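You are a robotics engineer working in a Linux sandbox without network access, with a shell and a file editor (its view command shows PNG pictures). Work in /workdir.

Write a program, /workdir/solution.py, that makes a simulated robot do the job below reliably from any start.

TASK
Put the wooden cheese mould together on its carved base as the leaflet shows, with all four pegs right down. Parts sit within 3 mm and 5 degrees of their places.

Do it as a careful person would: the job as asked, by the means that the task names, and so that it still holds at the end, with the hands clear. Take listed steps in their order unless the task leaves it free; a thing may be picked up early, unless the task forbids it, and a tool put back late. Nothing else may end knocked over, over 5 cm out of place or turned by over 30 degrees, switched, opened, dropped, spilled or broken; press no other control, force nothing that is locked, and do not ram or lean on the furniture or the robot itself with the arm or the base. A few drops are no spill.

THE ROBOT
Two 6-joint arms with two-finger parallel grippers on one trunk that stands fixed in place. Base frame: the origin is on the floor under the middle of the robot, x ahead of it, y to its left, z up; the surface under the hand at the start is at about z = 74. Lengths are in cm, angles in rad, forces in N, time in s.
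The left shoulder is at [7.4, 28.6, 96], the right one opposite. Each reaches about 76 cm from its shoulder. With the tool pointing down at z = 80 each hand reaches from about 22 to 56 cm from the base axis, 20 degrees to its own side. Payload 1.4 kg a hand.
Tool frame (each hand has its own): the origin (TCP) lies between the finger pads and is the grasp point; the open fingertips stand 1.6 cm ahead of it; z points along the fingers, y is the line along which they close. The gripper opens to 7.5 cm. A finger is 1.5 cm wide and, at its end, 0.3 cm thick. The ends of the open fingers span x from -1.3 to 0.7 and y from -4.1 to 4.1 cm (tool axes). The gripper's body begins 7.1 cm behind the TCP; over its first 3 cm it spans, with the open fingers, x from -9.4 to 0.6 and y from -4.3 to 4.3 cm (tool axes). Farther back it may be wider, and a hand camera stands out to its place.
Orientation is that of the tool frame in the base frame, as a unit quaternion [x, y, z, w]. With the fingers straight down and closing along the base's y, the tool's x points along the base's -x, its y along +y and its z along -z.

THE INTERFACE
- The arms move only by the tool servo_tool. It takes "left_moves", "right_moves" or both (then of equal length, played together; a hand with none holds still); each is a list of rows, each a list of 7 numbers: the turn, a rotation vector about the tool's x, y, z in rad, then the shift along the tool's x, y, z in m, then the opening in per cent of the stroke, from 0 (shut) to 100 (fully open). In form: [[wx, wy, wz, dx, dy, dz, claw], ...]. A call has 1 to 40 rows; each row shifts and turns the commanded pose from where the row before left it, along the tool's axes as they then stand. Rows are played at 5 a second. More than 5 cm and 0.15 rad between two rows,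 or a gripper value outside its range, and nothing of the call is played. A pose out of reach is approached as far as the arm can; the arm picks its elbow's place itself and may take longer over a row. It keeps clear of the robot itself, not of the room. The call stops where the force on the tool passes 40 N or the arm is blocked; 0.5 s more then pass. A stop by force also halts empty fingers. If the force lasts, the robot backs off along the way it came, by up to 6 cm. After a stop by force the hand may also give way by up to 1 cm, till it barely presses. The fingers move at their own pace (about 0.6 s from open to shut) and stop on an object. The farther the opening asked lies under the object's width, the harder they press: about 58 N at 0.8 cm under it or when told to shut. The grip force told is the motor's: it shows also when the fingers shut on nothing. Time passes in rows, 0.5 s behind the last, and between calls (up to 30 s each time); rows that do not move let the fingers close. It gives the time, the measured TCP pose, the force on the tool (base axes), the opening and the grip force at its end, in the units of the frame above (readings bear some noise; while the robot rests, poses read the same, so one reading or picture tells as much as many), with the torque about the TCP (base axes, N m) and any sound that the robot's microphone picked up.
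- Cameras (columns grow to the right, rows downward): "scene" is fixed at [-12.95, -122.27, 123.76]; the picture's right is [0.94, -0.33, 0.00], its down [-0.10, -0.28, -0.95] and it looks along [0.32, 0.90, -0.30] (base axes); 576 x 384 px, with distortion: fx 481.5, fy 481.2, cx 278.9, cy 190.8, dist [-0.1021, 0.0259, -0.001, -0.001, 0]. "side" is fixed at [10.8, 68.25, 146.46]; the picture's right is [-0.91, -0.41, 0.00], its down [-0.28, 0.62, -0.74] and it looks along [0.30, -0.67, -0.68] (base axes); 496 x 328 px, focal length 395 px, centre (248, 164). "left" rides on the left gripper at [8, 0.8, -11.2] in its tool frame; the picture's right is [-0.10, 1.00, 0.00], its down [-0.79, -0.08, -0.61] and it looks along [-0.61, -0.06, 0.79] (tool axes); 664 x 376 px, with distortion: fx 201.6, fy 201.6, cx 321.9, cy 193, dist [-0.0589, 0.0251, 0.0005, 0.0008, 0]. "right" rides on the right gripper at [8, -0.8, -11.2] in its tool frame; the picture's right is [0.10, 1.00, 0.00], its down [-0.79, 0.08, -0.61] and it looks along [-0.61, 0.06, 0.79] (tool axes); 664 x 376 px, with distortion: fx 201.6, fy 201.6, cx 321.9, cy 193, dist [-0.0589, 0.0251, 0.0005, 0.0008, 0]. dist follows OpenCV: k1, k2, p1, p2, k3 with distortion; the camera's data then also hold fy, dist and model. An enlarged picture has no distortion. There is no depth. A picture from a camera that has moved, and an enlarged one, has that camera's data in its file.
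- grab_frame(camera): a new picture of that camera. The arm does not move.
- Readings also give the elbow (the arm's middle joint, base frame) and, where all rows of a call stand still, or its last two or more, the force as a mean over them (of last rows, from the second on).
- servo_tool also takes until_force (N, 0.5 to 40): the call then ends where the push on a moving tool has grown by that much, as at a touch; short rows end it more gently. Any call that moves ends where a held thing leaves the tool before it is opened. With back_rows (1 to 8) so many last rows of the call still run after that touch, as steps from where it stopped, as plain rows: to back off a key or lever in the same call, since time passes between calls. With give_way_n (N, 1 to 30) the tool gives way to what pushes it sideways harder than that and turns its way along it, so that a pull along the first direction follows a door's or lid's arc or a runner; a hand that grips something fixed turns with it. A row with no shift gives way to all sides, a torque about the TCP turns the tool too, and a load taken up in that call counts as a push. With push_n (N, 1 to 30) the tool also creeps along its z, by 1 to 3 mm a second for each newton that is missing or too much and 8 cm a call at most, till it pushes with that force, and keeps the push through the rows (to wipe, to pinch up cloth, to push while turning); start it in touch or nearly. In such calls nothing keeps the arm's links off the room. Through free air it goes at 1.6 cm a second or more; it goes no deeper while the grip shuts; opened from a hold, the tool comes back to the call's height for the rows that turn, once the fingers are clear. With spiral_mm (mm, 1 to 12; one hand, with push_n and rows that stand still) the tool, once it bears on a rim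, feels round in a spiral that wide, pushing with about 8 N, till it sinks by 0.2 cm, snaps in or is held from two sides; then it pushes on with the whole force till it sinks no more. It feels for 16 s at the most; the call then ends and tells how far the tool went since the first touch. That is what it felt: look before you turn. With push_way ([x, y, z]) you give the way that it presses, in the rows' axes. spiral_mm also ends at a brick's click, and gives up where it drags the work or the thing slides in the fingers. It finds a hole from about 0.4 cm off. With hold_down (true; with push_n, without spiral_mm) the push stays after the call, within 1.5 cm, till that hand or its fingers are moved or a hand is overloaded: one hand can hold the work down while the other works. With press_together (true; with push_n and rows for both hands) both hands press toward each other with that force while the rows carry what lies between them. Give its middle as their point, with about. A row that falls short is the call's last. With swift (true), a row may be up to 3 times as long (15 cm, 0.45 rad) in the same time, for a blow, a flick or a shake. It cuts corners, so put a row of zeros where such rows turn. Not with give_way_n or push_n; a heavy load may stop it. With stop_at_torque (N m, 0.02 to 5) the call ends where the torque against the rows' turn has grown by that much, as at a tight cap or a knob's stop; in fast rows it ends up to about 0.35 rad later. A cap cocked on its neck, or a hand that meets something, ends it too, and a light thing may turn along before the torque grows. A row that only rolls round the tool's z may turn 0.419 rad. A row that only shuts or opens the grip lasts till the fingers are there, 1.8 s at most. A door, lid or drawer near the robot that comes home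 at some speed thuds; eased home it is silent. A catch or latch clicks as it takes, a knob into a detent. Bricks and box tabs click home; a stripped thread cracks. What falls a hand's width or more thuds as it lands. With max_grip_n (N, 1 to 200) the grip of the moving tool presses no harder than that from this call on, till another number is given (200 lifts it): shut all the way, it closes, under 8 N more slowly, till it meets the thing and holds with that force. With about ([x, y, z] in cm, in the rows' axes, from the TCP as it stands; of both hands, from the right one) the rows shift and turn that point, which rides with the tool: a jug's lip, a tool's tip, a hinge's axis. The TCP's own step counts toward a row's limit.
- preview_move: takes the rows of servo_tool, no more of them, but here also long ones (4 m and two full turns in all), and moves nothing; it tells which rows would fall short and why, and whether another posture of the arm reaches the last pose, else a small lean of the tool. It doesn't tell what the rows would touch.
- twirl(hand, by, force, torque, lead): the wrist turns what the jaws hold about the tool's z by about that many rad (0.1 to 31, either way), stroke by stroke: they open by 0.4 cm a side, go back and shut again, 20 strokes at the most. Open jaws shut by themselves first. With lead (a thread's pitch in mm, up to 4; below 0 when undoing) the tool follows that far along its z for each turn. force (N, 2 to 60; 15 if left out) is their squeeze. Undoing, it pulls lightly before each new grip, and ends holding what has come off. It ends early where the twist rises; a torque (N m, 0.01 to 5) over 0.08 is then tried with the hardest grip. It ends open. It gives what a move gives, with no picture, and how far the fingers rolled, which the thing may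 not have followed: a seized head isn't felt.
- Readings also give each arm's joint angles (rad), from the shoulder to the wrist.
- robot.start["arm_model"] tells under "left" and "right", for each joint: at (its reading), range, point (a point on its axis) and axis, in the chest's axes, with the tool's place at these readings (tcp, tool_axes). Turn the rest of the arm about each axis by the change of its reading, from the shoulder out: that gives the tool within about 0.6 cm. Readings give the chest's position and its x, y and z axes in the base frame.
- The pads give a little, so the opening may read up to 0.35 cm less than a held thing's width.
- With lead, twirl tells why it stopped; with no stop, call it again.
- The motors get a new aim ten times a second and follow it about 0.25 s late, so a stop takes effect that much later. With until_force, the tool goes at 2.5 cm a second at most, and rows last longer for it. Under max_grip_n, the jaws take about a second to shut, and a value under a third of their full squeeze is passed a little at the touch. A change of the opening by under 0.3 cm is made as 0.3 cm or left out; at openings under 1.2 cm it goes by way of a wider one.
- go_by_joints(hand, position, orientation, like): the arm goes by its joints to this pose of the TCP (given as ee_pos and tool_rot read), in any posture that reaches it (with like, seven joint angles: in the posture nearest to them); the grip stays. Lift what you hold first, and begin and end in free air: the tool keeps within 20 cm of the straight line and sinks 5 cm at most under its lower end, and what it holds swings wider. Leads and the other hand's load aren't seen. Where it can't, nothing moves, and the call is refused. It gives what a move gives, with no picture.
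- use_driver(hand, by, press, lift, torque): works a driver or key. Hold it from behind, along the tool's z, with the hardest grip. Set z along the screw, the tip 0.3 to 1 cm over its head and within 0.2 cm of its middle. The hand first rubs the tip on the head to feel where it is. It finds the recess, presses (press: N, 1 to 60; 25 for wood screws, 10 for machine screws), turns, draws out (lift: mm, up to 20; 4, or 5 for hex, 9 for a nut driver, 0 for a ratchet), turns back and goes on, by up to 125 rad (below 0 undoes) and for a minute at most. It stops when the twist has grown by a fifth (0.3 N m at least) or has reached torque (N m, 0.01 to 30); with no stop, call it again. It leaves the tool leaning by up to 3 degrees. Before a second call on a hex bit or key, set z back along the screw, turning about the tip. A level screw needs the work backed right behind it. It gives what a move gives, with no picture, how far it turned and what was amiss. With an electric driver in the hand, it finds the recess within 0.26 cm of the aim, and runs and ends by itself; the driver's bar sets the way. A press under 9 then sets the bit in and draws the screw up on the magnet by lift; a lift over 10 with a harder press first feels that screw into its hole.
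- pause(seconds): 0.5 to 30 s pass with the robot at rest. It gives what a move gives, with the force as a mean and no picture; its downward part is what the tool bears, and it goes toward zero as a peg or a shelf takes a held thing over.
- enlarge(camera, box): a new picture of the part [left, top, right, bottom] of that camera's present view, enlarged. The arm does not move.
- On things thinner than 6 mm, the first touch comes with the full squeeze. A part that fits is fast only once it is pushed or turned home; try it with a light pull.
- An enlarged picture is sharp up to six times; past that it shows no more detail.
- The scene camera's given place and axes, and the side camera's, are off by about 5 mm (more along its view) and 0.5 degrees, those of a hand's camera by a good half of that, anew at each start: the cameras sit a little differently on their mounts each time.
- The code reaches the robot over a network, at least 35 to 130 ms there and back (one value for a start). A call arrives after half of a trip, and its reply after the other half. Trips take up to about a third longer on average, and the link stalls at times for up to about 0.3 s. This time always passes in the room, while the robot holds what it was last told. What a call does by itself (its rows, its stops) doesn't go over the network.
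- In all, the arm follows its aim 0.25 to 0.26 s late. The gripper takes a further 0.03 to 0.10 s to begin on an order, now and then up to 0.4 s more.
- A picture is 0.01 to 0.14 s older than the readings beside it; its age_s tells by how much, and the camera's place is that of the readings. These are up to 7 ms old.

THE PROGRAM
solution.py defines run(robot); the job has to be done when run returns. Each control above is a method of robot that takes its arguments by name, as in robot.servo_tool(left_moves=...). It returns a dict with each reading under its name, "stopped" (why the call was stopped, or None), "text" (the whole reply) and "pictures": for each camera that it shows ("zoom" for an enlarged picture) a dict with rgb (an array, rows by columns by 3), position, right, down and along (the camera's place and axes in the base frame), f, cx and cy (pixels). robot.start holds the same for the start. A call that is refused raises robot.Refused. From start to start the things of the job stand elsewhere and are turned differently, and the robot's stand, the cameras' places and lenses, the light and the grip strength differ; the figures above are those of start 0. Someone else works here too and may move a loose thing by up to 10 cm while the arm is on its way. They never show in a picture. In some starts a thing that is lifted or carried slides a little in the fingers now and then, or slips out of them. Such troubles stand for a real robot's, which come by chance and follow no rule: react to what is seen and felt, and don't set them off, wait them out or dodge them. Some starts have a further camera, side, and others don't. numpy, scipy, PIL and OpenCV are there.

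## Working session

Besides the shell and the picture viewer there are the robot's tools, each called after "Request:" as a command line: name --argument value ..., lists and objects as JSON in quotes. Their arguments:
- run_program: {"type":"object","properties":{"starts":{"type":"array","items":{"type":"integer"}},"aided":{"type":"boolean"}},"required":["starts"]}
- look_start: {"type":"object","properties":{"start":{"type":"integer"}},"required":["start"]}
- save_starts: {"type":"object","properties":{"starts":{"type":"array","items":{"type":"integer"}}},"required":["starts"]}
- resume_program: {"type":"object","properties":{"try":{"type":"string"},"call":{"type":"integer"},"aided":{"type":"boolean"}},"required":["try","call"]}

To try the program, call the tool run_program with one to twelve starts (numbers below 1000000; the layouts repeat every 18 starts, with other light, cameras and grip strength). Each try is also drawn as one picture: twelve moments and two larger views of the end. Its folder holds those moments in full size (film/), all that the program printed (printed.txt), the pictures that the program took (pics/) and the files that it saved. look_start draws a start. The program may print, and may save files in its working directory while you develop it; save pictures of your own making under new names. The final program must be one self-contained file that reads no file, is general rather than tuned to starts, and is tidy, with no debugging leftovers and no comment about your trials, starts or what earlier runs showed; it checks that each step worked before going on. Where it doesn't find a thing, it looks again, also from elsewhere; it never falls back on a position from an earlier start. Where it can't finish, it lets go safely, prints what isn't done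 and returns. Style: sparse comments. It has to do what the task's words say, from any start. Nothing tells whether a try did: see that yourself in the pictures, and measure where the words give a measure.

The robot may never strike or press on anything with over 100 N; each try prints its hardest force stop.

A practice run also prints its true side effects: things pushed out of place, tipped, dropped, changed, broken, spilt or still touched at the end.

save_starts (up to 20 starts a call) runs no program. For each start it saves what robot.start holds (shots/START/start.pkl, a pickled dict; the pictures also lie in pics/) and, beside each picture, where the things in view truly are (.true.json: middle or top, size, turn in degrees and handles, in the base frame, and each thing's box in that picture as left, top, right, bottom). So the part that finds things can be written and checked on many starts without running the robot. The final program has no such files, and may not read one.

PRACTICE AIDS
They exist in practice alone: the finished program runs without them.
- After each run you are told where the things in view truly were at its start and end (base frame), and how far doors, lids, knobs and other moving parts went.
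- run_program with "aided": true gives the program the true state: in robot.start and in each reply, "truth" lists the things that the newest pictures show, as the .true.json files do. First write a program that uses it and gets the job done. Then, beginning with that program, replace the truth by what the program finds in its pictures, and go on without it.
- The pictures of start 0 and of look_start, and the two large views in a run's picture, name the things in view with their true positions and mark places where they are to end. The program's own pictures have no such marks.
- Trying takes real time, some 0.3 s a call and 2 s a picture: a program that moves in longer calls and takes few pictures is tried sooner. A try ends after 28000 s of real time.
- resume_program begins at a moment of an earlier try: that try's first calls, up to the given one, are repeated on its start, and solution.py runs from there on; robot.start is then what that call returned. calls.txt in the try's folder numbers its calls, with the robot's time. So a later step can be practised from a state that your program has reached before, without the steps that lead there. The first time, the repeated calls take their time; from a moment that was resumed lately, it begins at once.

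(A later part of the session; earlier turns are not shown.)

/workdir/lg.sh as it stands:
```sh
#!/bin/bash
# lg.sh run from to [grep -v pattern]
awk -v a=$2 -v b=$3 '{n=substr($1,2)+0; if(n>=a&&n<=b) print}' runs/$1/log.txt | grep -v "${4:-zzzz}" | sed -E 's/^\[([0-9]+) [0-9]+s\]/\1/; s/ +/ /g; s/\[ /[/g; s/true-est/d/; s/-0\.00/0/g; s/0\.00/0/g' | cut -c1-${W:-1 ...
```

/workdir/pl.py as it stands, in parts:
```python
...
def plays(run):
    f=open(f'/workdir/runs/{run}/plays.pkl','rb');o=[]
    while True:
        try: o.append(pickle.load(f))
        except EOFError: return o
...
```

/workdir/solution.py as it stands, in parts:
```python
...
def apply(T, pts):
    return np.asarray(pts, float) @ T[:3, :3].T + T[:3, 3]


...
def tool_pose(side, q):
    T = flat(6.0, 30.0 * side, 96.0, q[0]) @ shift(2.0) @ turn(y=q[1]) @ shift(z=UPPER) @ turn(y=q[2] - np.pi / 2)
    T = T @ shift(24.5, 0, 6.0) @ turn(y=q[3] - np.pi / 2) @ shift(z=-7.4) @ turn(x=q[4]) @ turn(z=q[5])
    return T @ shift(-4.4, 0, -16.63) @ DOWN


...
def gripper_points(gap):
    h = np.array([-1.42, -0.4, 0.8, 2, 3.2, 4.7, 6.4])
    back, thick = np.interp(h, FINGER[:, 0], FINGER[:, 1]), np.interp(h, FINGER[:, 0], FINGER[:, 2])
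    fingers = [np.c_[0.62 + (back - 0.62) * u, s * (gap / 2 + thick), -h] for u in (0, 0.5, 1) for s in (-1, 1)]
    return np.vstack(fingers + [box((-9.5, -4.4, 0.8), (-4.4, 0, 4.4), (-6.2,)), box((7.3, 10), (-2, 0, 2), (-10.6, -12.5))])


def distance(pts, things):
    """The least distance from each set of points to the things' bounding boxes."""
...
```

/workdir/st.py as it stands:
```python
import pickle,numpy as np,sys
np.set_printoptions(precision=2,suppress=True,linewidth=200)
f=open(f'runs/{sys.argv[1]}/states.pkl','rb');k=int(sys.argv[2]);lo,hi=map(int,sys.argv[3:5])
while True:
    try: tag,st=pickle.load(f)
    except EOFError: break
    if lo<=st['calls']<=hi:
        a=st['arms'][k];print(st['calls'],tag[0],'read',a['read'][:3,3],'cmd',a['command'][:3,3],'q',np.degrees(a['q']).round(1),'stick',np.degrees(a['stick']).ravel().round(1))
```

View /tmp/m.jpg

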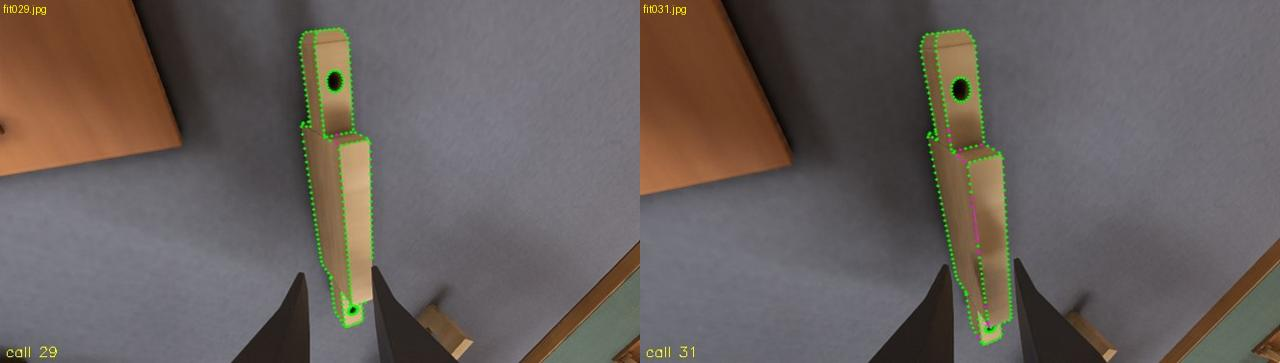

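```bash
cd /workdir && python3 st.py 043_start53 1 37 45 | cut -c1-130; cat off.py; python3 - <<'E'
import solution as s, numpy as np, pl
np.set_printoptions(precision=2,suppress=True)
for c,name,fr,q0,c0,qs,q1,st,F,held in pl.plays('043_start53'):
    if c in (41,42):
        for q in qs:
            T=s.tool_pose(-1,q);P=s.apply(T,s.gripper_points(3.2));d=[s.distance(p[None],s.ROBOT) for p in P]
            print(c,T[:3,3],T[:3,0],T[:3,2],np.min(d).round(2),P[np.argmin(d)],s.gripper_points(3.2)[np.argmin(d)])
E
```

```text
37 look read [30.32 13.76 85.31] cmd [30.35 13.73 85.29] q [ 72.8  50.4  68.2  56.  -21.8  93.5] stick [0.7 2.  1.2 0.7 0.7 0.8 0.
39 look read [28.89 16.68 83.25] cmd [28.91 16.48 83.08] q [ 75.3  58.9  56.9  59.1 -21.8  87.1] stick [0.7 2.  1.2 0.7 0.7 0.8 0.
42 back_off read [28.88 16.57 81.47] cmd [28.85 16.53 81.37] q [ 75.2  60.1  58.6  56.2 -21.8  86.9] stick [0.7 2.  1.2 0.7 0.7 0.
43 back_off read [28.88 16.57 81.47] cmd [28.85 16.53 81.37] q [ 75.2  60.1  58.6  56.2 -21.8  86.9] stick [0.7 2.  1.2 0.7 0.7 0.
45 survey read [28.84 16.48 85.71] cmd [28.89 16.57 86.47] q [ 75.3  57.9  53.1  64.7 -21.8  86.9] stick [0.7 2.  1.2 0.7 0.7 0.9 
import pickle,json,glob,sys,types
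from PIL import Image
exec(''.join(open(f).read() for f in sorted(glob.glob('/workdir/src/*.py'))))
_s=open('/workdir/exp/devlog.py').read()
exec(_s[_s.index('def six('):_s.index('class Spy')]);exec(_s[_s.index('def restore('):_s.index('STATES=')])
np.set_printoptions(precision=2,suppress=True,linewidth=200,floatmode='fixed')
def states(run):
    f=open(f'/workdir/runs/{run}/states.pkl','rb');o=[]
    while True:
        try: o.append(pickle.load(f))
        except EOFError: return o
def pic(fn):
    p=json.load(open(fn[:-4]+'.json'));p['rgb']=np.array(Image.open(fn).convert('RGB'));return p
def pics(run): return sorted(glob.glob(f'/workdir/runs/{run}/pics/*_zoom.png'),key=lambda f:int(f.split('/')[-1].split('_')[0]))
def job_of(run,st):
    j=Job.__new__(Job);j.arms=[]
    for n in ('left','right'):
        a=Arm.__new__(Arm);a.lens=View(pic(f'/workdir/runs/{run}/pics/000_{n}.png'));j.arms.append(a)
    restore(j,st);return j
def zoom_at(run,call):
    L=[l.split() for l in open(f'/workdir/runs/{run}/calls.txt') if l[0].isdigit()]
    k=sum(1 for l in L[:call] if l[-1]=='enlarge');return View(pic(pics(run)[k-1]))
def look_at(run,call,n=0):
    tag,st=[x for x in states(run) if x[1]['calls']==call and x[0][0]=='look'][n]
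    j=job_of(run,st);return j,j.arms[tag[1]=='right'],zoom_at(run,call),j.things[tag[2]],tag[3]
42 [28.62 16.18 81.90] [ 0.88 -0.31  0.36] [ 0.37 -0.03 -0.93] 0.25 [16.65 15.18 83.81] [-9.50  4.40 -6.20]
42 [28.47 16.01 80.64] [ 0.88 -0.31  0.36] [ 0.37 -0.04 -0.93] 0.11 [16.51 15.06 82.63] [-9.50  4.40 -6.20]
42 [28.35 16.00 79.83] [ 0.88 -0.32  0.36] [ 0.36 -0.04 -0.93] -0.01 [16.39 15.06 81.86] [-9.50  4.40 -6.20]
42 [28.23 15.98 79.11] [ 0.88 -0.32  0.35] [ 0.36 -0.04 -0.93] -0.12 [16.28 15.07 81.17] [-9.50  4.40 -6.20]
42 [28.18 15.97 78.65] [ 0.88 -0.32  0.35] [ 0.36 -0.04 -0.93] -0.18 [16.22 15.07 80.72] [-9.50  4.40 -6.20]
42 [28.18 15.97 78.65] [ 0.88 -0.32  0.35] [ 0.36 -0.04 -0.93] -0.18 [16.22 15.07 80.72] [-9.50  4.40 -6.20]
42 [28.18 15.97 78.65] [ 0.88 -0.32  0.35] [ 0.36 -0.04 -0.93] -0.18 [16.22 15.07 80.72] [-9.50  4.40 -6.20]
42 [28.63 16.47 80.15] [ 0.88 -0.32  0.36] [ 0.37 -0.02 -0.93] 0.25 [16.65 15.45 82.01] [-9.50  4.40 -6.20]
```

```bash
cd /workdir && for s in 40 48 55; do echo == $s; n=$(grep -m1 "slipped" runs/043_start$s/log.txt | sed -E 's/^\[([0-9]+).*/\1/'); W=200 ./lg.sh 043_start$s $((n-12)) $((n+45)) '\]        *\(peg\|slott\|tenon\)' | grep -E "MOVE|TEXT|TROUBLE|FOUND|>> put|claw|slide" | head -24; done
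```

```text
== 40
47 slide miss [0.25 -0.12 0.40] [-0.12 -0.91 -0.34] F [-0.2, -0.3, 0.1]
50 slide miss [0.38 -0.06 0.26] [-0.09 -0.88 -0.22] F [0.4, -0.6, 1.0]
52 claw 0 1.53
53 slide miss [0.32 -0.06 0.19] [-0.09 -0.89 -0.07] F [0.6, -0.1, -0.6]
53 >> put_tenon
54 TEXT servo_tool stopped in row 5 (left hand): the held thing left the tool; the commanded pose is now the measured one
54 TROUBLE a tenon wall slipped out of the left hand
56 claw 1.6 1.61
57 slide miss [0.11 0 0.10] [0.03 0.20 0.03] F [-1.1, -1.0, 0.4]
== 48
73 slide miss [0.34 0.01 0.09] [0.31 -0.45 0.07] F [-0.1, 0.6, -1.0]
78 slide miss [0.30 0.03 0.02] [0.22 -0.30 0.01] F [-1.0, 0.6, -0.8]
80 claw 0 1.54
81 slide miss [0.23 -0.04 0.55] [-0.12 -0.68 -0.01] F [0.0, 0.1, -0.2]
81 >> put_tenon
82 TEXT servo_tool heard: thud | stopped in row 9 (right hand): the held thing left the tool; the commanded pose is now the measured one
82 TROUBLE a tenon wall slipped out of the right hand
85 claw 1.6 1.6
86 slide miss [-0.07 -0.04 0.20] [0.01 -0.32 -0.05] F [0.2, -0.1, -0.7]
== 55
112 slide miss [0.30 -0.07 0.07] [-0.44 -0.65 0.26] F [-0.6, 0.0, 0.2]
116 slide miss [0.26 -0.07 0.08] [-0.31 -0.45 0.20] F [-0.3, 0.1, 0.3]
118 claw 0 1.54
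119 slide miss [-0.02 -0.02 0.18] [-0.01 0.03 -0.14] F [0.6, -0.4, -0.4]
119 >> put_tenon
120 TEXT servo_tool stopped in row 18 (right hand): the held thing left the tool; the commanded pose is now the measured one
120 TROUBLE a tenon wall slipped out of the right hand
123 claw 1.6 1.6
142 FOUND slotted wall [54.61 43.60 77.00] d [0.29 -0.50 0] yaw -1
142 FOUND base [49.82 10.08 75.00] d [-2.82 0.72 0] yaw 5
142 FOUND peg block [37.85 6.00 75.60] d [-2.35 -0.30 0] yaw 5
142 FOUND slotted wall [44.46 -7.75 74.80] d [-1.16 0.25 0] yaw -85
142 FOUND tenon wall [52.95 -16.32 74.80] d [-0.65 1.02 0] yaw 5
147 MOVE tenon wall [51.98 -13.48] seat [0 -5.82] risk 5.5 right skew 12 hold [-3.40 0 4.87] tilt 35 yaw 110
148 claw 3.2 3.2
154 slide miss [-0.78 0.96 -1.66] [-1.23 2.14 0.29] F [1.2, -2.0, 4.3]
161 slide miss [-1.33 1.10 -2.48] [-1.71 3.53 0.14] F [1.6, -2.0, 7.0]
```

```bash
cd /workdir && wc -l src/*.py && cat src/a_base.py src/b_shapes.py
```

```text
  113 src/a_base.py
  159 src/b_shapes.py
  251 src/c_fit.py
  196 src/d_arm.py
  165 src/e_world.py
  178 src/f_find.py
  148 src/g_plan.py
  476 src/h_job.py
    7 src/i_run.py
 1693 total
import contextlib
import copy
import functools
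import itertools

import cv2
import numpy as np
from scipy.spatial import ConvexHull
from scipy.spatial.transform import Rotation as Rot

UP = np.array([0.0, 0.0, 1.0])
DEG = np.pi / 180


def pose(R=None, p=(0, 0, 0)):
    T = np.eye(4)
    if R is not None:
        T[:3, :3] = R
    T[:3, 3] = p
    return T


def inv(T):
    return pose(T[:3, :3].T, -T[:3, :3].T @ T[:3, 3])


def rotm(v):
    return cv2.Rodrigues(np.asarray(v, float))[0]


def rotv(R):
    return Rot.from_matrix(R[:3, :3]).as_rotvec()


def shift(x=0.0, y=0.0, z=0.0):
    return pose(None, (x, y, z))


def turn(x=0.0, y=0.0, z=0.0):
    return pose(rotm((x, y, z)))


def flat(x, y, z, yaw):
    return pose(rotm((0, 0, yaw)), (x, y, z))


def yaw_of(T):
    return np.arctan2(T[1, 0], T[0, 0])


def apply(T, pts):
    return np.asarray(pts, float) @ T[:3, :3].T + T[:3, 3]


def wrap(a, period=2 * np.pi):
    return (a + period / 2) % period - period / 2


def between(A, B, t):
    return pose(A[:3, :3] @ rotm(rotv(inv(A) @ B) * t), A[:3, 3] + t * (B[:3, 3] - A[:3, 3]))


def offset(A, B):
    """Shift and turn from A to B, in world axes."""
    return np.r_[B[:3, 3] - A[:3, 3], rotv(B[:3, :3] @ A[:3, :3].T)]


def moved(T, d):
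    return pose(rotm(d[3:]) @ T[:3, :3], T[:3, 3] + d[:3])


DOWN = turn(y=np.pi)

LOW = np.array([-2.58, -1.53, 0.035, -1.535, -1.535, -2.059])
HIGH = -LOW
HIGH[1:3] = 2.05, 3.05
UPPER, FORE, FORE_BEND = 26.4, np.hypot(24.5, 6.0), np.arctan2(6.0, 24.5)


def joints(side, T):
    """Azimuth, shoulder, elbow, wrist pitch, yaw and roll for tool poses; and the spare reach in cm."""
    x, z = T[..., :3, 0], T[..., :3, 2]
    w = T[..., :3, 3] - 16.63 * z - 4.4 * x - (6.0, 30.0 * side, 96.0)
    az = np.arctan2(w[..., 1], w[..., 0])
    out = np.stack([np.cos(az), np.sin(az), 0 * az], -1)
    lean = np.arctan2((z * out).sum(-1), -z[..., 2])
    q5 = np.arcsin(np.clip(z[..., 1] * out[..., 0] - z[..., 0] * out[..., 1], -1, 1))
    fwd = np.cos(lean)[..., None] * out + np.sin(lean)[..., None] * UP
    q6 = np.arctan2((x * np.cross(z, fwd)).sum(-1), -(x * fwd).sum(-1))
    r = np.hypot(w[..., 0], w[..., 1]) - 2.0 - 7.4 * np.sin(lean)
    h = w[..., 2] + 7.4 * np.cos(lean)
    d = np.hypot(r, h)
    bend = np.arccos(np.clip((d * d - UPPER ** 2 - FORE ** 2) / (2 * UPPER * FORE), -1, 0.98))
    q2 = np.arctan2(r, h) - np.arctan2(FORE * np.sin(bend), UPPER + FORE * np.cos(bend))
    q3 = bend + FORE_BEND
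    return np.stack([az, q2, q3, np.pi - lean - q2 - q3, q5, q6], -1), UPPER + FORE - d


def tool_pose(side, q):
    T = flat(6.0, 30.0 * side, 96.0, q[0]) @ shift(2.0) @ turn(y=q[1]) @ shift(z=UPPER) @ turn(y=q[2] - np.pi / 2)
    T = T @ shift(24.5, 0, 6.0) @ turn(y=q[3] - np.pi / 2) @ shift(z=-7.4) @ turn(x=q[4]) @ turn(z=q[5])
    return T @ shift(-4.4, 0, -16.63) @ DOWN


def jacobian(side, q, point=(0, 0, 0)):
    at = tool_pose(side, q) @ shift(*point)
    return np.array([offset(at, tool_pose(side, q + d) @ shift(*point)) for d in np.eye(6) * 1e-3]).T * 1e3


def leeway(side, T):
    """How far tool poses lie inside the arm's reach, in about cm; below 0 they are out of it."""
    q, spare = joints(side, T)
    return np.minimum(spare, 20 * np.minimum(q - LOW, HIGH - q).min(-1))


# ---------------------------------------------------------------- shapes (cm)

TABLE_Z = 74.0
DECK, BASE_H = 1.4, 2.0
WALL_H, THICK = 6.0, 1.6
SEAT = 5.82
HOLE_X, GAUGE_X, TENON_TOP = 7.2, 4.0, 4.1
PEG_LEN, PEG_SHAFT = 7.0, 5.2
BLOCK_SEATS = [shift(x, 0, 0.5) for x in (-6, -2, 2, 6)]

GREY, PALE, ORANGE, BROWN, BLACK = range(5)
TINT = np.array([[0.0, 0.0], [0.16, 0.42], [0.5, 0.6], [0.5, 0.28], [0.03, 0.03]])
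SHADE = np.array([0.3, 0.0, 0.3, 1.1, 1.1])


class Solid:
    """A convex piece: its planes, and its edges with the two planes that meet in each."""

    def __init__(self, pts):
        self.pts = np.asarray(pts, float)
        hull = ConvexHull(self.pts)
        _, first, face = np.unique(hull.equations.round(4) + 0.0, axis=0, return_index=True, return_inverse=True)
        face = face.ravel()
        self.planes = hull.equations[first]
        self.edges = np.array([[*np.delete(tri, k), face[i], face[j]]
                               for i, tri in enumerate(hull.simplices)
                               for k, j in enumerate(hull.neighbors[i]) if j > i and face[i] != face[j]])


class Shape:
    """Convex pieces, and marks on them: segments (from, to) that are dark to their left, or thin dark lines."""

    def __init__(self, colour, pieces, marks=(), lines=()):
        self.colour = colour
        self.solids = [Solid(p) for p in pieces]
        self.marks = np.array(marks, float).reshape(-1, 2, 3)
        self.lines = np.array(lines, float).reshape(-1, 2, 3)
        self.pts = np.vstack([s.pts for s in self.solids])
        self.middle = (self.pts.min(0) + self.pts.max(0)) / 2


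def box(xs, ys, zs):
    return np.array([[x, y, z] for x in xs for y in ys for z in zs], float)


def bevelled(xs, ys, zs, c):
    pts = box(xs, ys, zs)
    return np.vstack([pts - c * np.sign(pts - pts.mean(0)) * (1 - axis) for axis in np.eye(3)])


def ring(r, z, x=0.0, n=20):
    a = np.arange(n) * 2 * np.pi / n
    return np.c_[x + r * np.cos(a), r * np.sin(a), np.full(n, z)]


def loop(pts):
    return list(zip(pts, np.roll(pts, -1, axis=0)))


def base_shape():
    pieces = [bevelled((-11.5, 11.5), (-9, 9), (0, DECK), 0.13)]
    pieces += [bevelled((-4.92, 4.92), ys, (1, BASE_H), 0.07).clip((-9, -9, DECK)) for ys in ((-4.92, 4.92), (6.72, 7.42), (-6.72, -7.42))]
    petal = np.array([[0.34, 0, 0], [1.98, -0.6, 0], [3.95, 0, 0], [1.98, 0.6, 0]]) + BASE_H * UP
    star = [e for k in range(8) for e in loop(apply(turn(z=k * np.pi / 4), petal))]
    frame = loop(np.array([[1, 1, 0], [-1, 1, 0], [-1, -1, 0], [1, -1, 0]]) * 4.27 + BASE_H * UP)
    return Shape(ORANGE, pieces, star, frame)


def tenon_shape():
    pieces, holes = [box((-5, 5), (-0.8, 0.8), (0, WALL_H))], []
    for s in (-1, 1):
        pieces.append(np.vstack([box((s * 5, s * 8.6), (-0.8, 0.8), (1.9, TENON_TOP)), box((s * 9,), (-0.58, 0.58), (2.12, 3.88))]))
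        holes += loop(ring(0.41, TENON_TOP, s * HOLE_X))
    return Shape(PALE, pieces, holes)


def slotted_shape():
    y, z = (-0.8, 0.8), (1.75, 4.25)
    pieces = [box((-8.6, 8.6), y, (0, z[0])), box((-8.6, 8.6), y, (z[1], WALL_H)), box((-4.92, 4.92), y, z)]
    return Shape(PALE, pieces + [box((s * 6.72, s * 8.6), y, z) for s in (-1, 1)])


def peg_shape():
    head = [ring(0.84, PEG_SHAFT)] + [ring(0.62 + 0.22 * np.cos(a), PEG_LEN - 0.22 + 0.22 * np.sin(a)) for a in np.arange(5) * np.pi / 8]
    return Shape(BROWN, [np.vstack([ring(0.2, 0), ring(0.35, 0.55), ring(0.35, PEG_SHAFT)]), np.vstack(head)])


def block_shape():
    return Shape(PALE, [box((-8, 8), (-1.8, 1.8), (0, 3.2))], [e for T in BLOCK_SEATS for e in loop(ring(0.41, 3.2, T[0, 3]))])


# A finger in the tool frame: height behind the TCP, back edge, thickness.
FINGER = np.array([[-1.42, -0.44, 0.24], [-0.8, -1.06, 0.36], [0.8, -2.3, 0.61], [1.6, -2.81, 0.81], [3.2, -5.0, 1.46],
                   [4.7, -9.5, 1.95], [6.4, -9.5, 2.2]])


def finger_shape(side):
    cuts = [box((0.62, back), (0, side * thick), (-h,)) for h, back, thick in FINGER]
    return Shape(BLACK, [np.vstack(pair) for pair in zip(cuts, cuts[1:])])


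BASE, TENON, SLOTTED, PEG, BLOCK = base_shape(), tenon_shape(), slotted_shape(), peg_shape(), block_shape()
FINGERS = {s: finger_shape(s) for s in (-1, 1)}
PALM = Shape(BLACK, [box((-9.5, 0.8), (-4.4, 4.4), (-9.2, -6.2)), box((-7.4, -1.4), (-3, 3), (-20, -9.2))])
STAND = Shape(BLACK, [box((-20, 16.4), (-41.5, 41.5), (79, 86))])
COLUMN = Shape(BLACK, [box((-6.3, 6.3), (-6.3, 6.3), (86, 106))])
NAMES = {BASE: 'base', TENON: 'tenon wall', SLOTTED: 'slotted wall', PEG: 'peg', BLOCK: 'peg block'}


class Thing:
    """A thing on the table or, with `on` and `seat` (a pose in that one's frame), on another thing."""

    def __init__(self, shape, T, on=None, seat=None):
        self.shape, self.name, self.T, self.on, self.seat = shape, NAMES.get(shape), T, on, seat
        self.share, self.mends = np.nan, 0

    @property
    def middle(self):
        return apply(self.T, self.shape.middle)

    @property
    def pts(self):
        return apply(self.T, self.shape.pts)

    @property
    def stray(self):
        """Shift and turn from its seat."""
        T = inv(self.on.T @ self.seat) @ self.T
        return np.r_[T[:3, 3], rotv(T)]


def around(pts, margin):
    return (pts[:, None] + box((-margin, margin), (-margin, margin), (-margin / 2, margin / 2))).reshape(-1, 3)


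def gripper_points(gap):
    h = np.array([-1.42, -0.4, 0.8, 2, 3.2, 4.7, 6.4])
    back, thick = np.interp(h, FINGER[:, 0], FINGER[:, 1]), np.interp(h, FINGER[:, 0], FINGER[:, 2])
    fingers = [np.c_[0.62 + (back - 0.62) * u, s * (gap / 2 + thick), -h] for u in (0, 0.5, 1) for s in (-1, 1)]
    return np.vstack(fingers + [box((-9.5, -4.4, 0.8), (-4.4, 0, 4.4), (-6.2,)), box((7.3, 10), (-2, 0, 2), (-10.6, -12.5))])


def distance(pts, things):
    """The least distance from each set of points to the things' bounding boxes."""
    least = np.full(pts.shape[:-2], 99.0)
    for t in things:
        local = apply(inv(t.T), pts)
        d = np.maximum(t.shape.pts.min(0) - local, local - t.shape.pts.max(0))
        least = np.minimum(least, (np.linalg.norm(np.maximum(d, 0), axis=-1) + np.minimum(d.max(-1), 0)).min(-1))
    return least


def clearance(tools, gap, things):
    return distance(gripper_points(gap) @ tools[..., :3, :3].swapaxes(-1, -2) + tools[..., None, :3, 3], things)


ROBOT = [Thing(STAND, np.eye(4)), Thing(COLUMN, shift(6, 30)), Thing(COLUMN, shift(6, -30))]
```

```bash
cd /workdir && cat src/d_arm.py src/e_world.py
```

```text
# ---------------------------------------------------------------- one arm

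class Trouble(Exception):
    """A step did not go as it should."""


# Per joint: how far the command must lead before it moves, and how much a small step scatters.
FRICTION = np.array([0.7, 1.8, 1.15, 0.8, 0.8, 0.85]) * DEG
SCATTER = np.array([0.12, 0.25, 0.3, 0.1, 0.07, 0.3]) * DEG
STIFFNESS = np.array([80, 80, 80, 10, 10, 10]) * 100.0
# How far a fit may move a held thing in the fingers.
LOOSE, FIRM = (0.15, 0.05, 0.2, 0.008, 0.04, 0.008), 0.0
ON_TIP, ON_EDGE = (0.15, 0.05, 0.01, 0.008, 0.05, 0), (0.25, 0.06, 0.01, 0.012, 0.002, 0.015)
IN_HOLE = (0.01, 0.02, 0.15, 0.004, 0.01, 0)
MOVING = np.array([[k >> j & 1 for j in range(6)] for k in range(1, 64)], float)


class Arm:
    """Poses given to it are true ones; `error` (in axes that swing with the arm) leads there from the readings."""

    def __init__(self, robot, name):
        self.robot, self.name, self.side = robot, name, 1 if name == 'left' else -1
        self.take(robot.start)
        self.command = self.read
        self.lens = View(robot.start['pictures'][name])
        self.mount, self.calibrated = inv(self.read) @ self.lens.C, False
        self.error = np.zeros(6)
        self.claw = 100.0
        self.stick = FRICTION * [[1, 1.1, 1, 0.9, 0.9, 0.9], [1, 0.9, 1, 0.9, 1, 1]]
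        self.held = self.grip = self.seat = None
        self.slack = FIRM

    def take(self, reply):
        signs = (-self.side, 1, 1, 1, self.side, self.side)
        q = (np.delete(reply[self.name + '_joint angles'], 2) - (0, 0, 0, 0, np.pi / 2, 0)) * signs
        T = pose(Rot.from_quat(reply[self.name + '_tool_rot']).as_matrix(), reply[self.name + '_ee_pos'])
        weight = np.repeat((0.07, 0.5), 3)
        J = jacobian(self.side, q) * weight[:, None]
        self.q = q + np.linalg.solve(J.T @ J + np.eye(6), J.T @ (offset(tool_pose(self.side, q), T) * weight))
        self.read, self.gap = tool_pose(self.side, self.q), reply[self.name + '_finger_gap']

    def swing(self, T):
        return np.kron(np.eye(2), rotm((0, 0, np.arctan2(T[1, 3] - 30 * self.side, T[0, 3] - 6))))

    @property
    def T(self):
        return moved(self.read, self.swing(self.read) @ self.error)

    @property
    def camera(self):
        return self.T @ self.mount

    @property
    def load(self):
        """The held thing's pose."""
        return self.T @ self.grip

    def correct(self, T):
        self.error = self.swing(self.read).T @ offset(self.read, T)

    def angles(self, T):
        """The joint readings at which the tool truly is at T."""
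        return joints(self.side, moved(T, -self.swing(T) @ self.error))[0]

    def play(self, qs):
        rows, poses, last = [], [], self.command
        for q in qs:
            goal = tool_pose(self.side, np.clip(q, LOW + (0, 0, FORE_BEND, 0, 0, 0), HIGH))
            if goal[0, 3] < 32:
                tries = goal + np.arange(0, 12, 0.1)[:, None, None] * (shift(1) - np.eye(4))
                goal = tries[np.argmax(clearance(tries, max(self.gap, 0.075 * self.claw), ROBOT) > 0.25)]
            d = offset(last, goal)
            n = int(max(np.linalg.norm(d[:3]) / 4.8, np.linalg.norm(d[3:]) / 0.145)) + 1
            for T in [between(last, goal, k / n) for k in range(1, n + 1)]:
                step = inv(last) @ T
                rows.append([*map(float, rotv(step)), *map(float, step[:3, 3] / 100), float(self.claw)])
                poses.append(last := T)
        for i in range(0, len(rows), 40):
            reply = self.robot.servo_tool(**{self.name + '_moves': rows[i:i + 40]})
            self.take(reply)
            self.command = self.read if reply['stopped'] else poses[i:i + 40][-1]
            if self.held and not self.claw and self.gap < (0.3 if self.held.shape is BASE else 0.9):
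                part, self.held = self.held, None
                raise Trouble(f'a {part.name} slipped out of the {self.name} hand')
            if reply['stopped']:
                raise Trouble(reply['stopped'])
            if 'out of reach' in reply['text']:
                self.rejoin()
                raise Trouble(f'the {self.name} arm fell short')

    def rejoin(self):
        """Sets the command to where the arm stands: the robot may have cut rows short."""
        self.command = self.read
        with contextlib.suppress(self.robot.Refused):
            self.take(self.robot.go_by_joints(hand=self.name, position=self.read[:3, 3].tolist(),
                                              orientation=Rot.from_matrix(self.read[:3, :3]).as_quat().tolist()))

    def follow(self, qs, strain=0.0):
        """Plays joint angles, each ahead by the friction that holds its joint back."""
        qs = np.array(qs)
        lead, leads = np.zeros(6), []
        for step in np.diff(qs, axis=0, prepend=[self.q]):
            lead = np.clip(lead + 2.5 * step, -0.75 * self.stick[0], 0.75 * self.stick[1])
            leads.append(lead)
        qs = qs + strain
        self.play([*(qs + leads), *[qs[-1] + lead] * 2, qs[-1]])

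    def stretch(self, A, B, pace, swing=False):
        """Poses from A to B, eased in and out: on a straight line, or by the joints."""
        qa, qb = joints(self.side, np.array([A, B]))[0]
        size = max(np.linalg.norm(B[:3, 3] - A[:3, 3]) / pace, np.abs(qb - qa).max() / 0.11 if swing else 0,
                   np.linalg.norm(rotv(inv(A) @ B)) / 0.11)
        t = np.arange(1, (n := int(1.25 * size) + 1) + 1) / n
        t = 0.5 * t + 0.25 * (1 - np.cos(np.pi * t))
        return [tool_pose(self.side, qa + s * (qb - qa)) if swing else between(A, B, s) for s in t]

    def slide(self, *goals, pace=1.5, force=np.zeros(3)):
        """Moves on straight lines, allowing for a force that the held thing's foot has to exert."""
        poses = [self.T, *goals]
        strain = force @ jacobian(self.side, self.q, self.grip[:3, 3])[:3] / STIFFNESS if self.held else 0.0
        self.follow([self.angles(T) for A, B in zip(poses, poses[1:]) for T in self.stretch(A, B, pace)], strain)

    def settle(self, goal, point=(0, 0, 0), tol=(0.15, 0.15, 0.2, 0.02, 0.02, 0.02), axes=np.eye(4), above=0.0, tries=8,
               free=True):
        """Nudges the joints over their friction till the tool's `point` is within tol (along axes) of goal's,
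        or that far above it on the arc along which the shoulder alone lowers it."""
        tol = np.asarray(tol, float)
        for left in range(tries, -1, -1):
            J = jacobian(self.side, self.q, point)
            miss = offset(self.T @ shift(*point), goal @ shift(*point))
            scale = np.kron(np.eye(2), axes[:3, :3].T) / tol[:, None]
            if above:
                scale = scale @ (np.eye(6) - np.outer(J[:, 1] / J[2, 1] - np.eye(6)[2], np.eye(6)[2]))
                miss += above * J[:, 1] / J[2, 1]
            miss, J = scale @ miss, scale @ J
            if np.abs(miss).max() < 1 or not left:
                return np.abs(miss).max() < 1
            A = J * MOVING[:, None]
            dq = np.linalg.solve(A.swapaxes(1, 2) @ A + np.diag(0.002 / SCATTER ** 2), (miss @ A)[..., None])[..., 0]
            cost = ((dq @ J.T - miss) ** 2).sum(1) + 0.3 * ((A * (SCATTER + 0.25 * np.abs(dq))[:, None]) ** 2).sum((1, 2))
            self.nudge(dq[np.argmin(cost + 0.1 * MOVING.sum(1))], free)

    def nudge(self, dq, learn):
        q, way, moving = self.q, (dq > 0).astype(int), np.abs(dq) > 0.02 * DEG
        stick = self.stick[way, range(6)]
        if np.abs(dq).max() < 0.5 * DEG:
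            self.play([q + moving * (1.5 * np.sign(dq) * stick + 1.6 * dq), q + dq])
        else:
            self.play([q + moving * (np.sign(dq) * stick + 0.8 * dq)] * 3 + [q + 0.8 * dq])
        got = (self.q - q) * np.sign(dq)
        lack = np.where(got < np.minimum(0.05 * DEG, 0.4 * np.abs(dq)), 0.1 * FRICTION, 0.5 * (np.abs(dq) - got))
        stick = stick + learn * moving * np.clip(lack, -0.15 * FRICTION, 0.15 * FRICTION)
        self.stick[way, range(6)] = np.clip(stick, 0.4 * FRICTION, 1.8 * FRICTION)

    def sink(self, depth):
        """Lowers the hand by the shoulder alone; friction holds the other joints where they are."""
        q, way = self.q, np.eye(6)[1]
        dq = -depth / jacobian(self.side, q)[2, 1]
        lead = np.sign(dq) * self.stick[int(dq > 0), 1]
        self.play([q + way * (lead + s * dq) for s in (0, 0.3, 0.6, 0.9, 0.9)] + [q + way * dq])

    def rise(self, height):
        top = self.T[2, 3] + height
        for more in (0.4, 0.9, 1.5, 2.2):
            if top - self.T[2, 3] > 0.3:
                self.sink(self.T[2, 3] - top - more)

    def press(self, goal, newtons):
        """Eases the command to where the tool, held at goal, bears down so hard with the held thing's foot."""
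        q, force = self.angles(goal), -newtons * UP
        J = jacobian(self.side, q, self.grip[:3, 3])
        way = np.linalg.solve(J, np.r_[-UP, 0, 0, 0])
        end = q + force @ J[:3] / STIFFNESS + np.clip(way, -0.6 * self.stick[0], 0.6 * self.stick[1])
        start = joints(self.side, self.command)[0]
        self.play([start + s * (end - start) for s in (0.25, 0.5, 0.75, 1, 1)])

    def relax(self):
        start = joints(self.side, self.command)[0]
        self.play([start + s * (self.q - start) for s in (0.4, 0.8, 1)])

    def set_claw(self, width):
        self.claw = float(np.clip(width / 7.5 * 100, 0, 100))
        self.play([self.q] * 4)

    def picture(self, pts=None):
        """A picture from the hand's camera; enlarged round pts (world) if given."""
        if pts is None:
            return View(self.robot.grab_frame(camera=self.name)['pictures'][self.name])
        X = apply(inv(self.camera), pts)
        X[:, 2] = np.maximum(X[:, 2], np.maximum(0.5 * np.hypot(X[:, 0], X[:, 1]), 1))
        uv = cv2.projectPoints(X, np.zeros(3), np.zeros(3), self.lens.K, self.lens.dist)[0][:, 0]
        lo, hi = np.clip(uv.min(0), 0, self.lens.size - 60), np.clip(uv.max(0), 60, self.lens.size)
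        frame = [int(v) for v in (*lo, *np.maximum(hi, lo + 40))]
        return View(self.robot.enlarge(camera=self.name, box=frame)['pictures']['zoom'])


# ---------------------------------------------------------------- keeping track of things

# Shifts and turns in a thing's own axes: its play in a seat, the same when it may have ridden up,
# and how much of a measured offset it keeps.
PLAY = {TENON: (0.4, 0.08, 0.1, 0.015, 0.012, 0.012), SLOTTED: (0.15, 0.4, 0.05, 0.02, 0.006, 0.03),
        PEG: (0.06, 0.06, 0.4, 0.02, 0.02, 0)}
ASKEW = {TENON: (0.4, 0.06, 0.25, 0.015, 0.04, 0.012), SLOTTED: (0.08, 0.4, 0.2, 0.03, 0.03, 0.03),
         PEG: (0.2, 0.06, 0.4, 0.03, 0.03, 0)}
KEEPS = {TENON: (1, 0.5, 0.3, 0.3, 0.3, 0.5), SLOTTED: (0.5, 1, 0.3, 0.3, 0.3, 1), PEG: (0.5, 0.5, 1, 0.5, 0.5, 0)}
STRAYS = {TENON: grid((0, 2.5, 0.1), (2, 0.6, 0.3)), SLOTTED: grid((1, 2.5, 0.1), (5, 0.1, 0.025)), PEG: grid((2, 3.5, 0.15))}
SLIPS = {LOOSE: grid((0, 1.2, 0.2), (2, 2.2, 0.2), (4, 0.45, 0.025)), IN_HOLE: grid((2, 1.2, 0.1))}


class Bench:
    """`things` are those whose places are known; `lost` holds the others as families: a thing and what sits on it."""

    def __init__(self, robot):
        self.arms = [Arm(robot, 'left'), Arm(robot, 'right')]
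        self.base, self.block = Thing(BASE, np.eye(4)), Thing(BLOCK, np.eye(4))
        pegs = [Thing(PEG, seat, self.block, seat) for seat in BLOCK_SEATS]
        self.things = []
        self.lost = [[self.base], [self.block, *pegs]] + [[Thing(shape, np.eye(4))] for shape in (TENON, SLOTTED) * 2]

    def all(self, shape, on=...):
        return [t for t in self.things if t.shape is shape and on in (..., t.on)]

    def family(self, root):
        return [root] + [t for t in self.things if t.on is root]

    def vacant(self, root, seat):
        return all(np.linalg.norm((t.seat - seat)[:2, 3]) > 2 for t in sum(self.lost, self.things) if t.on is root)

    def scene(self, arm, anchor, play):
        """Items for a fit, those of self.things first."""
        items = []
        for t in self.things:
            if t is arm.held:
                items.append(Item(t.shape, inv(arm.mount) @ arm.grip, arm.slack, rides=True, pivot=inv(arm.grip)[:3, 3]))
            elif t.on is anchor:
                items.append(Item(t.shape, anchor.T @ t.seat @ twist(t.stray * KEEPS[t.shape]), play[t.shape]))
            else:
                items.append(Item(t.shape, t.T, used=t is anchor))
        return items + gripper_items(arm.mount, arm.gap) + [Item(STAND, np.eye(4), used=False)]

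    def guesses(self, arm, view, anchor, doubt):
        """Camera poses from which the anchor would look as in the picture, likeliest first."""
        C, items = arm.camera, self.scene(arm, anchor, PLAY)
        step = 0.1 + 0.1 * doubt
        moves = grid((0, doubt, step), (1, doubt, step), (2, 0.3 * doubt, 0.6), (5, 0.05 * doubt, step / 9))
        middle = shift(*anchor.middle)
        reach = np.clip(0.9 * step * view.f / np.linalg.norm(C[:3, 3] - anchor.middle), 2.5, 10)
        chosen = [k for k, item in enumerate(items) if item.used and not item.rides]
        score = scan(view, items, seen_from(C, items), chosen, inv(C) @ middle @ moves @ inv(middle) @ C, reach)
        score -= 0.02 * (moves[:, :2, 3] ** 2).sum(1) / doubt ** 2
        for _ in range(3):
            best = moves[score.argmax()]
            yield middle @ inv(best) @ inv(middle) @ C
            score[np.linalg.norm(moves[:, :2, 3] - best[:2, 3], axis=1) < 0.6] -= 1

    def match(self, arm, view, C, anchor, doubt, play=PLAY):
        """Fits the anchor, what sits on it and what the hand holds; gives the share of edges found, camera and items."""
        items = self.scene(arm, anchor, play)
        slack = (*[0.3 + 0.35 * doubt] * 2, 0.1 + 0.3 * doubt, *[0.005 + 0.01 * doubt] * 2, 0.03)
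        windows = (max(12, int(view.f / 25)), max(10, int(view.f / 45)), 6, 4)[doubt < 2.5:]
        C = fit(view, C, items, slack, shift(*(C @ inv(arm.mount))[:3, 3]), windows)
        poses, before, jumped = seen_from(C, items), [copy.copy(item) for item in items], []
        for k, (t, item) in enumerate(zip(self.things, items)):
            if item.used and t is not anchor and item.share < 0.9 and (arm.slack in SLIPS or not item.rides):
                moves = item.pivot @ (SLIPS[arm.slack] if item.rides else STRAYS[t.shape]) @ inv(item.pivot)
                score = scan(view, items, poses, [k], poses[k] @ moves @ inv(poses[k]), max(3, view.f / 150))
                score -= 0.015 * np.linalg.norm(moves[:, :3, 3], axis=1)
                if score.max() > score[len(score) // 2] + 0.03:
                    item.T = item.T @ moves[score.argmax()]
                    jumped.append(k)
        if jumped:
            C = fit(view, C, items, slack, shift(*(C @ inv(arm.mount))[:3, 3]), windows[-3:])
            for k in jumped:
                if items[k].share < before[k].share + 0.06:
                    items[k] = before[k]
        fixed, own = [item for item in items if item.used and not item.rides], items[self.things.index(anchor)]
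        share = sum(item.found for item in fixed) / (sum(item.seen for item in fixed) + 5)
        return max(share, own.found / (own.seen + 10) - 0.05), C, items

    def close_up(self, arm, anchor, doubt, region=None):
        region = np.vstack([t.pts for t in self.family(anchor)]) if region is None else region
        if arm.held and np.linalg.norm(arm.T[:3, 3] - anchor.middle) < 22:
            region = np.vstack([region, apply(arm.load, arm.held.shape.pts)])
        return arm.picture(around(region, 0.8 + 0.8 * doubt))

    def look(self, arm, view, anchor, doubt=0.6, least=0.6, play=PLAY):
        """Measures the anchor, what sits on it and what the hand holds; tells whether the anchor was found.
        A difference along the table moves the things; one in height or tilt is the arm's."""
        fits = []
        for C in self.guesses(arm, view, anchor, doubt):
            fits.append(self.match(arm, view, C, anchor, doubt, play))
            if fits[-1][0] > 0.85:
                break
        share, C, items = max(fits, key=lambda f: f[0])
        if share < least:
            return False
        tool = C @ inv(arm.mount)
        along = flat(*arm.T[:2, 3], 0, -offset(arm.T, tool)[5]) @ shift(*-tool[:2, 3])
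        arm.correct(along @ tool)
        for t, item in zip(self.things, items):
            if item.used:
                t.share = item.share if item.seen > 6 else np.nan
                if t is arm.held:
                    arm.grip = arm.mount @ item.T if t.share > 0.6 else arm.grip
                    t.T = arm.load
                else:
                    t.T = along @ (item.T if t.share > 0.6 else t.T)
        return True

    def see(self, arm, anchor, doubt=0.6, region=None):
        """Looks, and looks again more widely where the anchor or the held thing is not as expected."""
        view = self.close_up(arm, anchor, doubt, region)
        if not self.look(arm, view, anchor, doubt, 0.72):
            view = self.close_up(arm, anchor, doubt + 2)
            if not self.look(arm, view, anchor, doubt + 2, 0.68):
                raise Trouble(f'the {anchor.name} is not where it was')
        if arm.held and arm.held.share < 0.65 and arm.slack != IN_HOLE:
            grip, slack = arm.grip, arm.slack
            arm.slack, view = LOOSE, self.close_up(arm, anchor, 1.5)
            self.look(arm, view, anchor)
            if arm.held.share < 0.45:
                raise Trouble(f'the {arm.held.name} has shifted in the {arm.name} hand')
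            old, new = (apply(inv(arm.mount) @ T, arm.held.shape.pts) for T in (grip, arm.grip))
            if (np.linalg.norm(np.cross(old, new), axis=1) / np.linalg.norm(old, axis=1)).max() < 0.1:
                arm.grip, arm.slack = grip, slack
        return view

    def calibrate(self, arm):
        """Finds where the fingers truly are in their camera's view."""
        view = arm.picture(apply(arm.T, box((-4, 1.5), (-5.2, 5.2), (-2, 2.5))))
        fingers = [Item(FINGERS[s], shift(y=s * arm.gap / 2)) for s in (-1, 1)]
        moves = grid((0, 0.8, 0.1), (1, 0.8, 0.1), (2, 0.9, 0.3))
        mount = arm.mount @ inv(moves[scan(view, fingers, seen_from(arm.mount, fingers), [0, 1], moves, 6).argmax()])
        mount = fit(view, mount, fingers, (0.3, 0.3, 0.3, 0.003, 0.003, 0.003), mount, (12, 8, 6, 4))
        if min(f.share for f in fingers) > 0.5:
            arm.mount, arm.calibrated = mount, True

    def travel(self, arm, goal):
        """Up, over and down to the goal, above everything on the table."""
        body = np.vstack([gripper_points(arm.gap)] + ([apply(arm.grip, arm.held.shape.pts)] if arm.held else []))
        floor = max([81.5] + [t.pts[:, 2].max() for t in sum(self.lost, self.things) if t is not arm.held]) + 2.8

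        def raised(T):
            pts = apply(T, body)
            return shift(z=max(0, (np.interp(pts[:, 0], (18, 22), (max(floor, 88), floor)) - pts[:, 2]).max())) @ T

        A, B = raised(arm.T), raised(goal)
        path = arm.stretch(arm.T, A, 2) + [raised(T) for T in arm.stretch(A, B, 4, True)] + arm.stretch(B, goal, 2)
        arm.follow([arm.angles(T) for T in path])
        arm.rejoin()

    def park(self, arm):
        goal = flat(24, 44 * arm.side, 97, 0.6 * arm.side) @ DOWN
        if np.linalg.norm(arm.T[:3, 3] - goal[:3, 3]) > 4:
            self.travel(arm, goal)

    def go(self, arm, goal):
        self.park(self.arms[arm.side > 0])
        self.travel(arm, goal)
```

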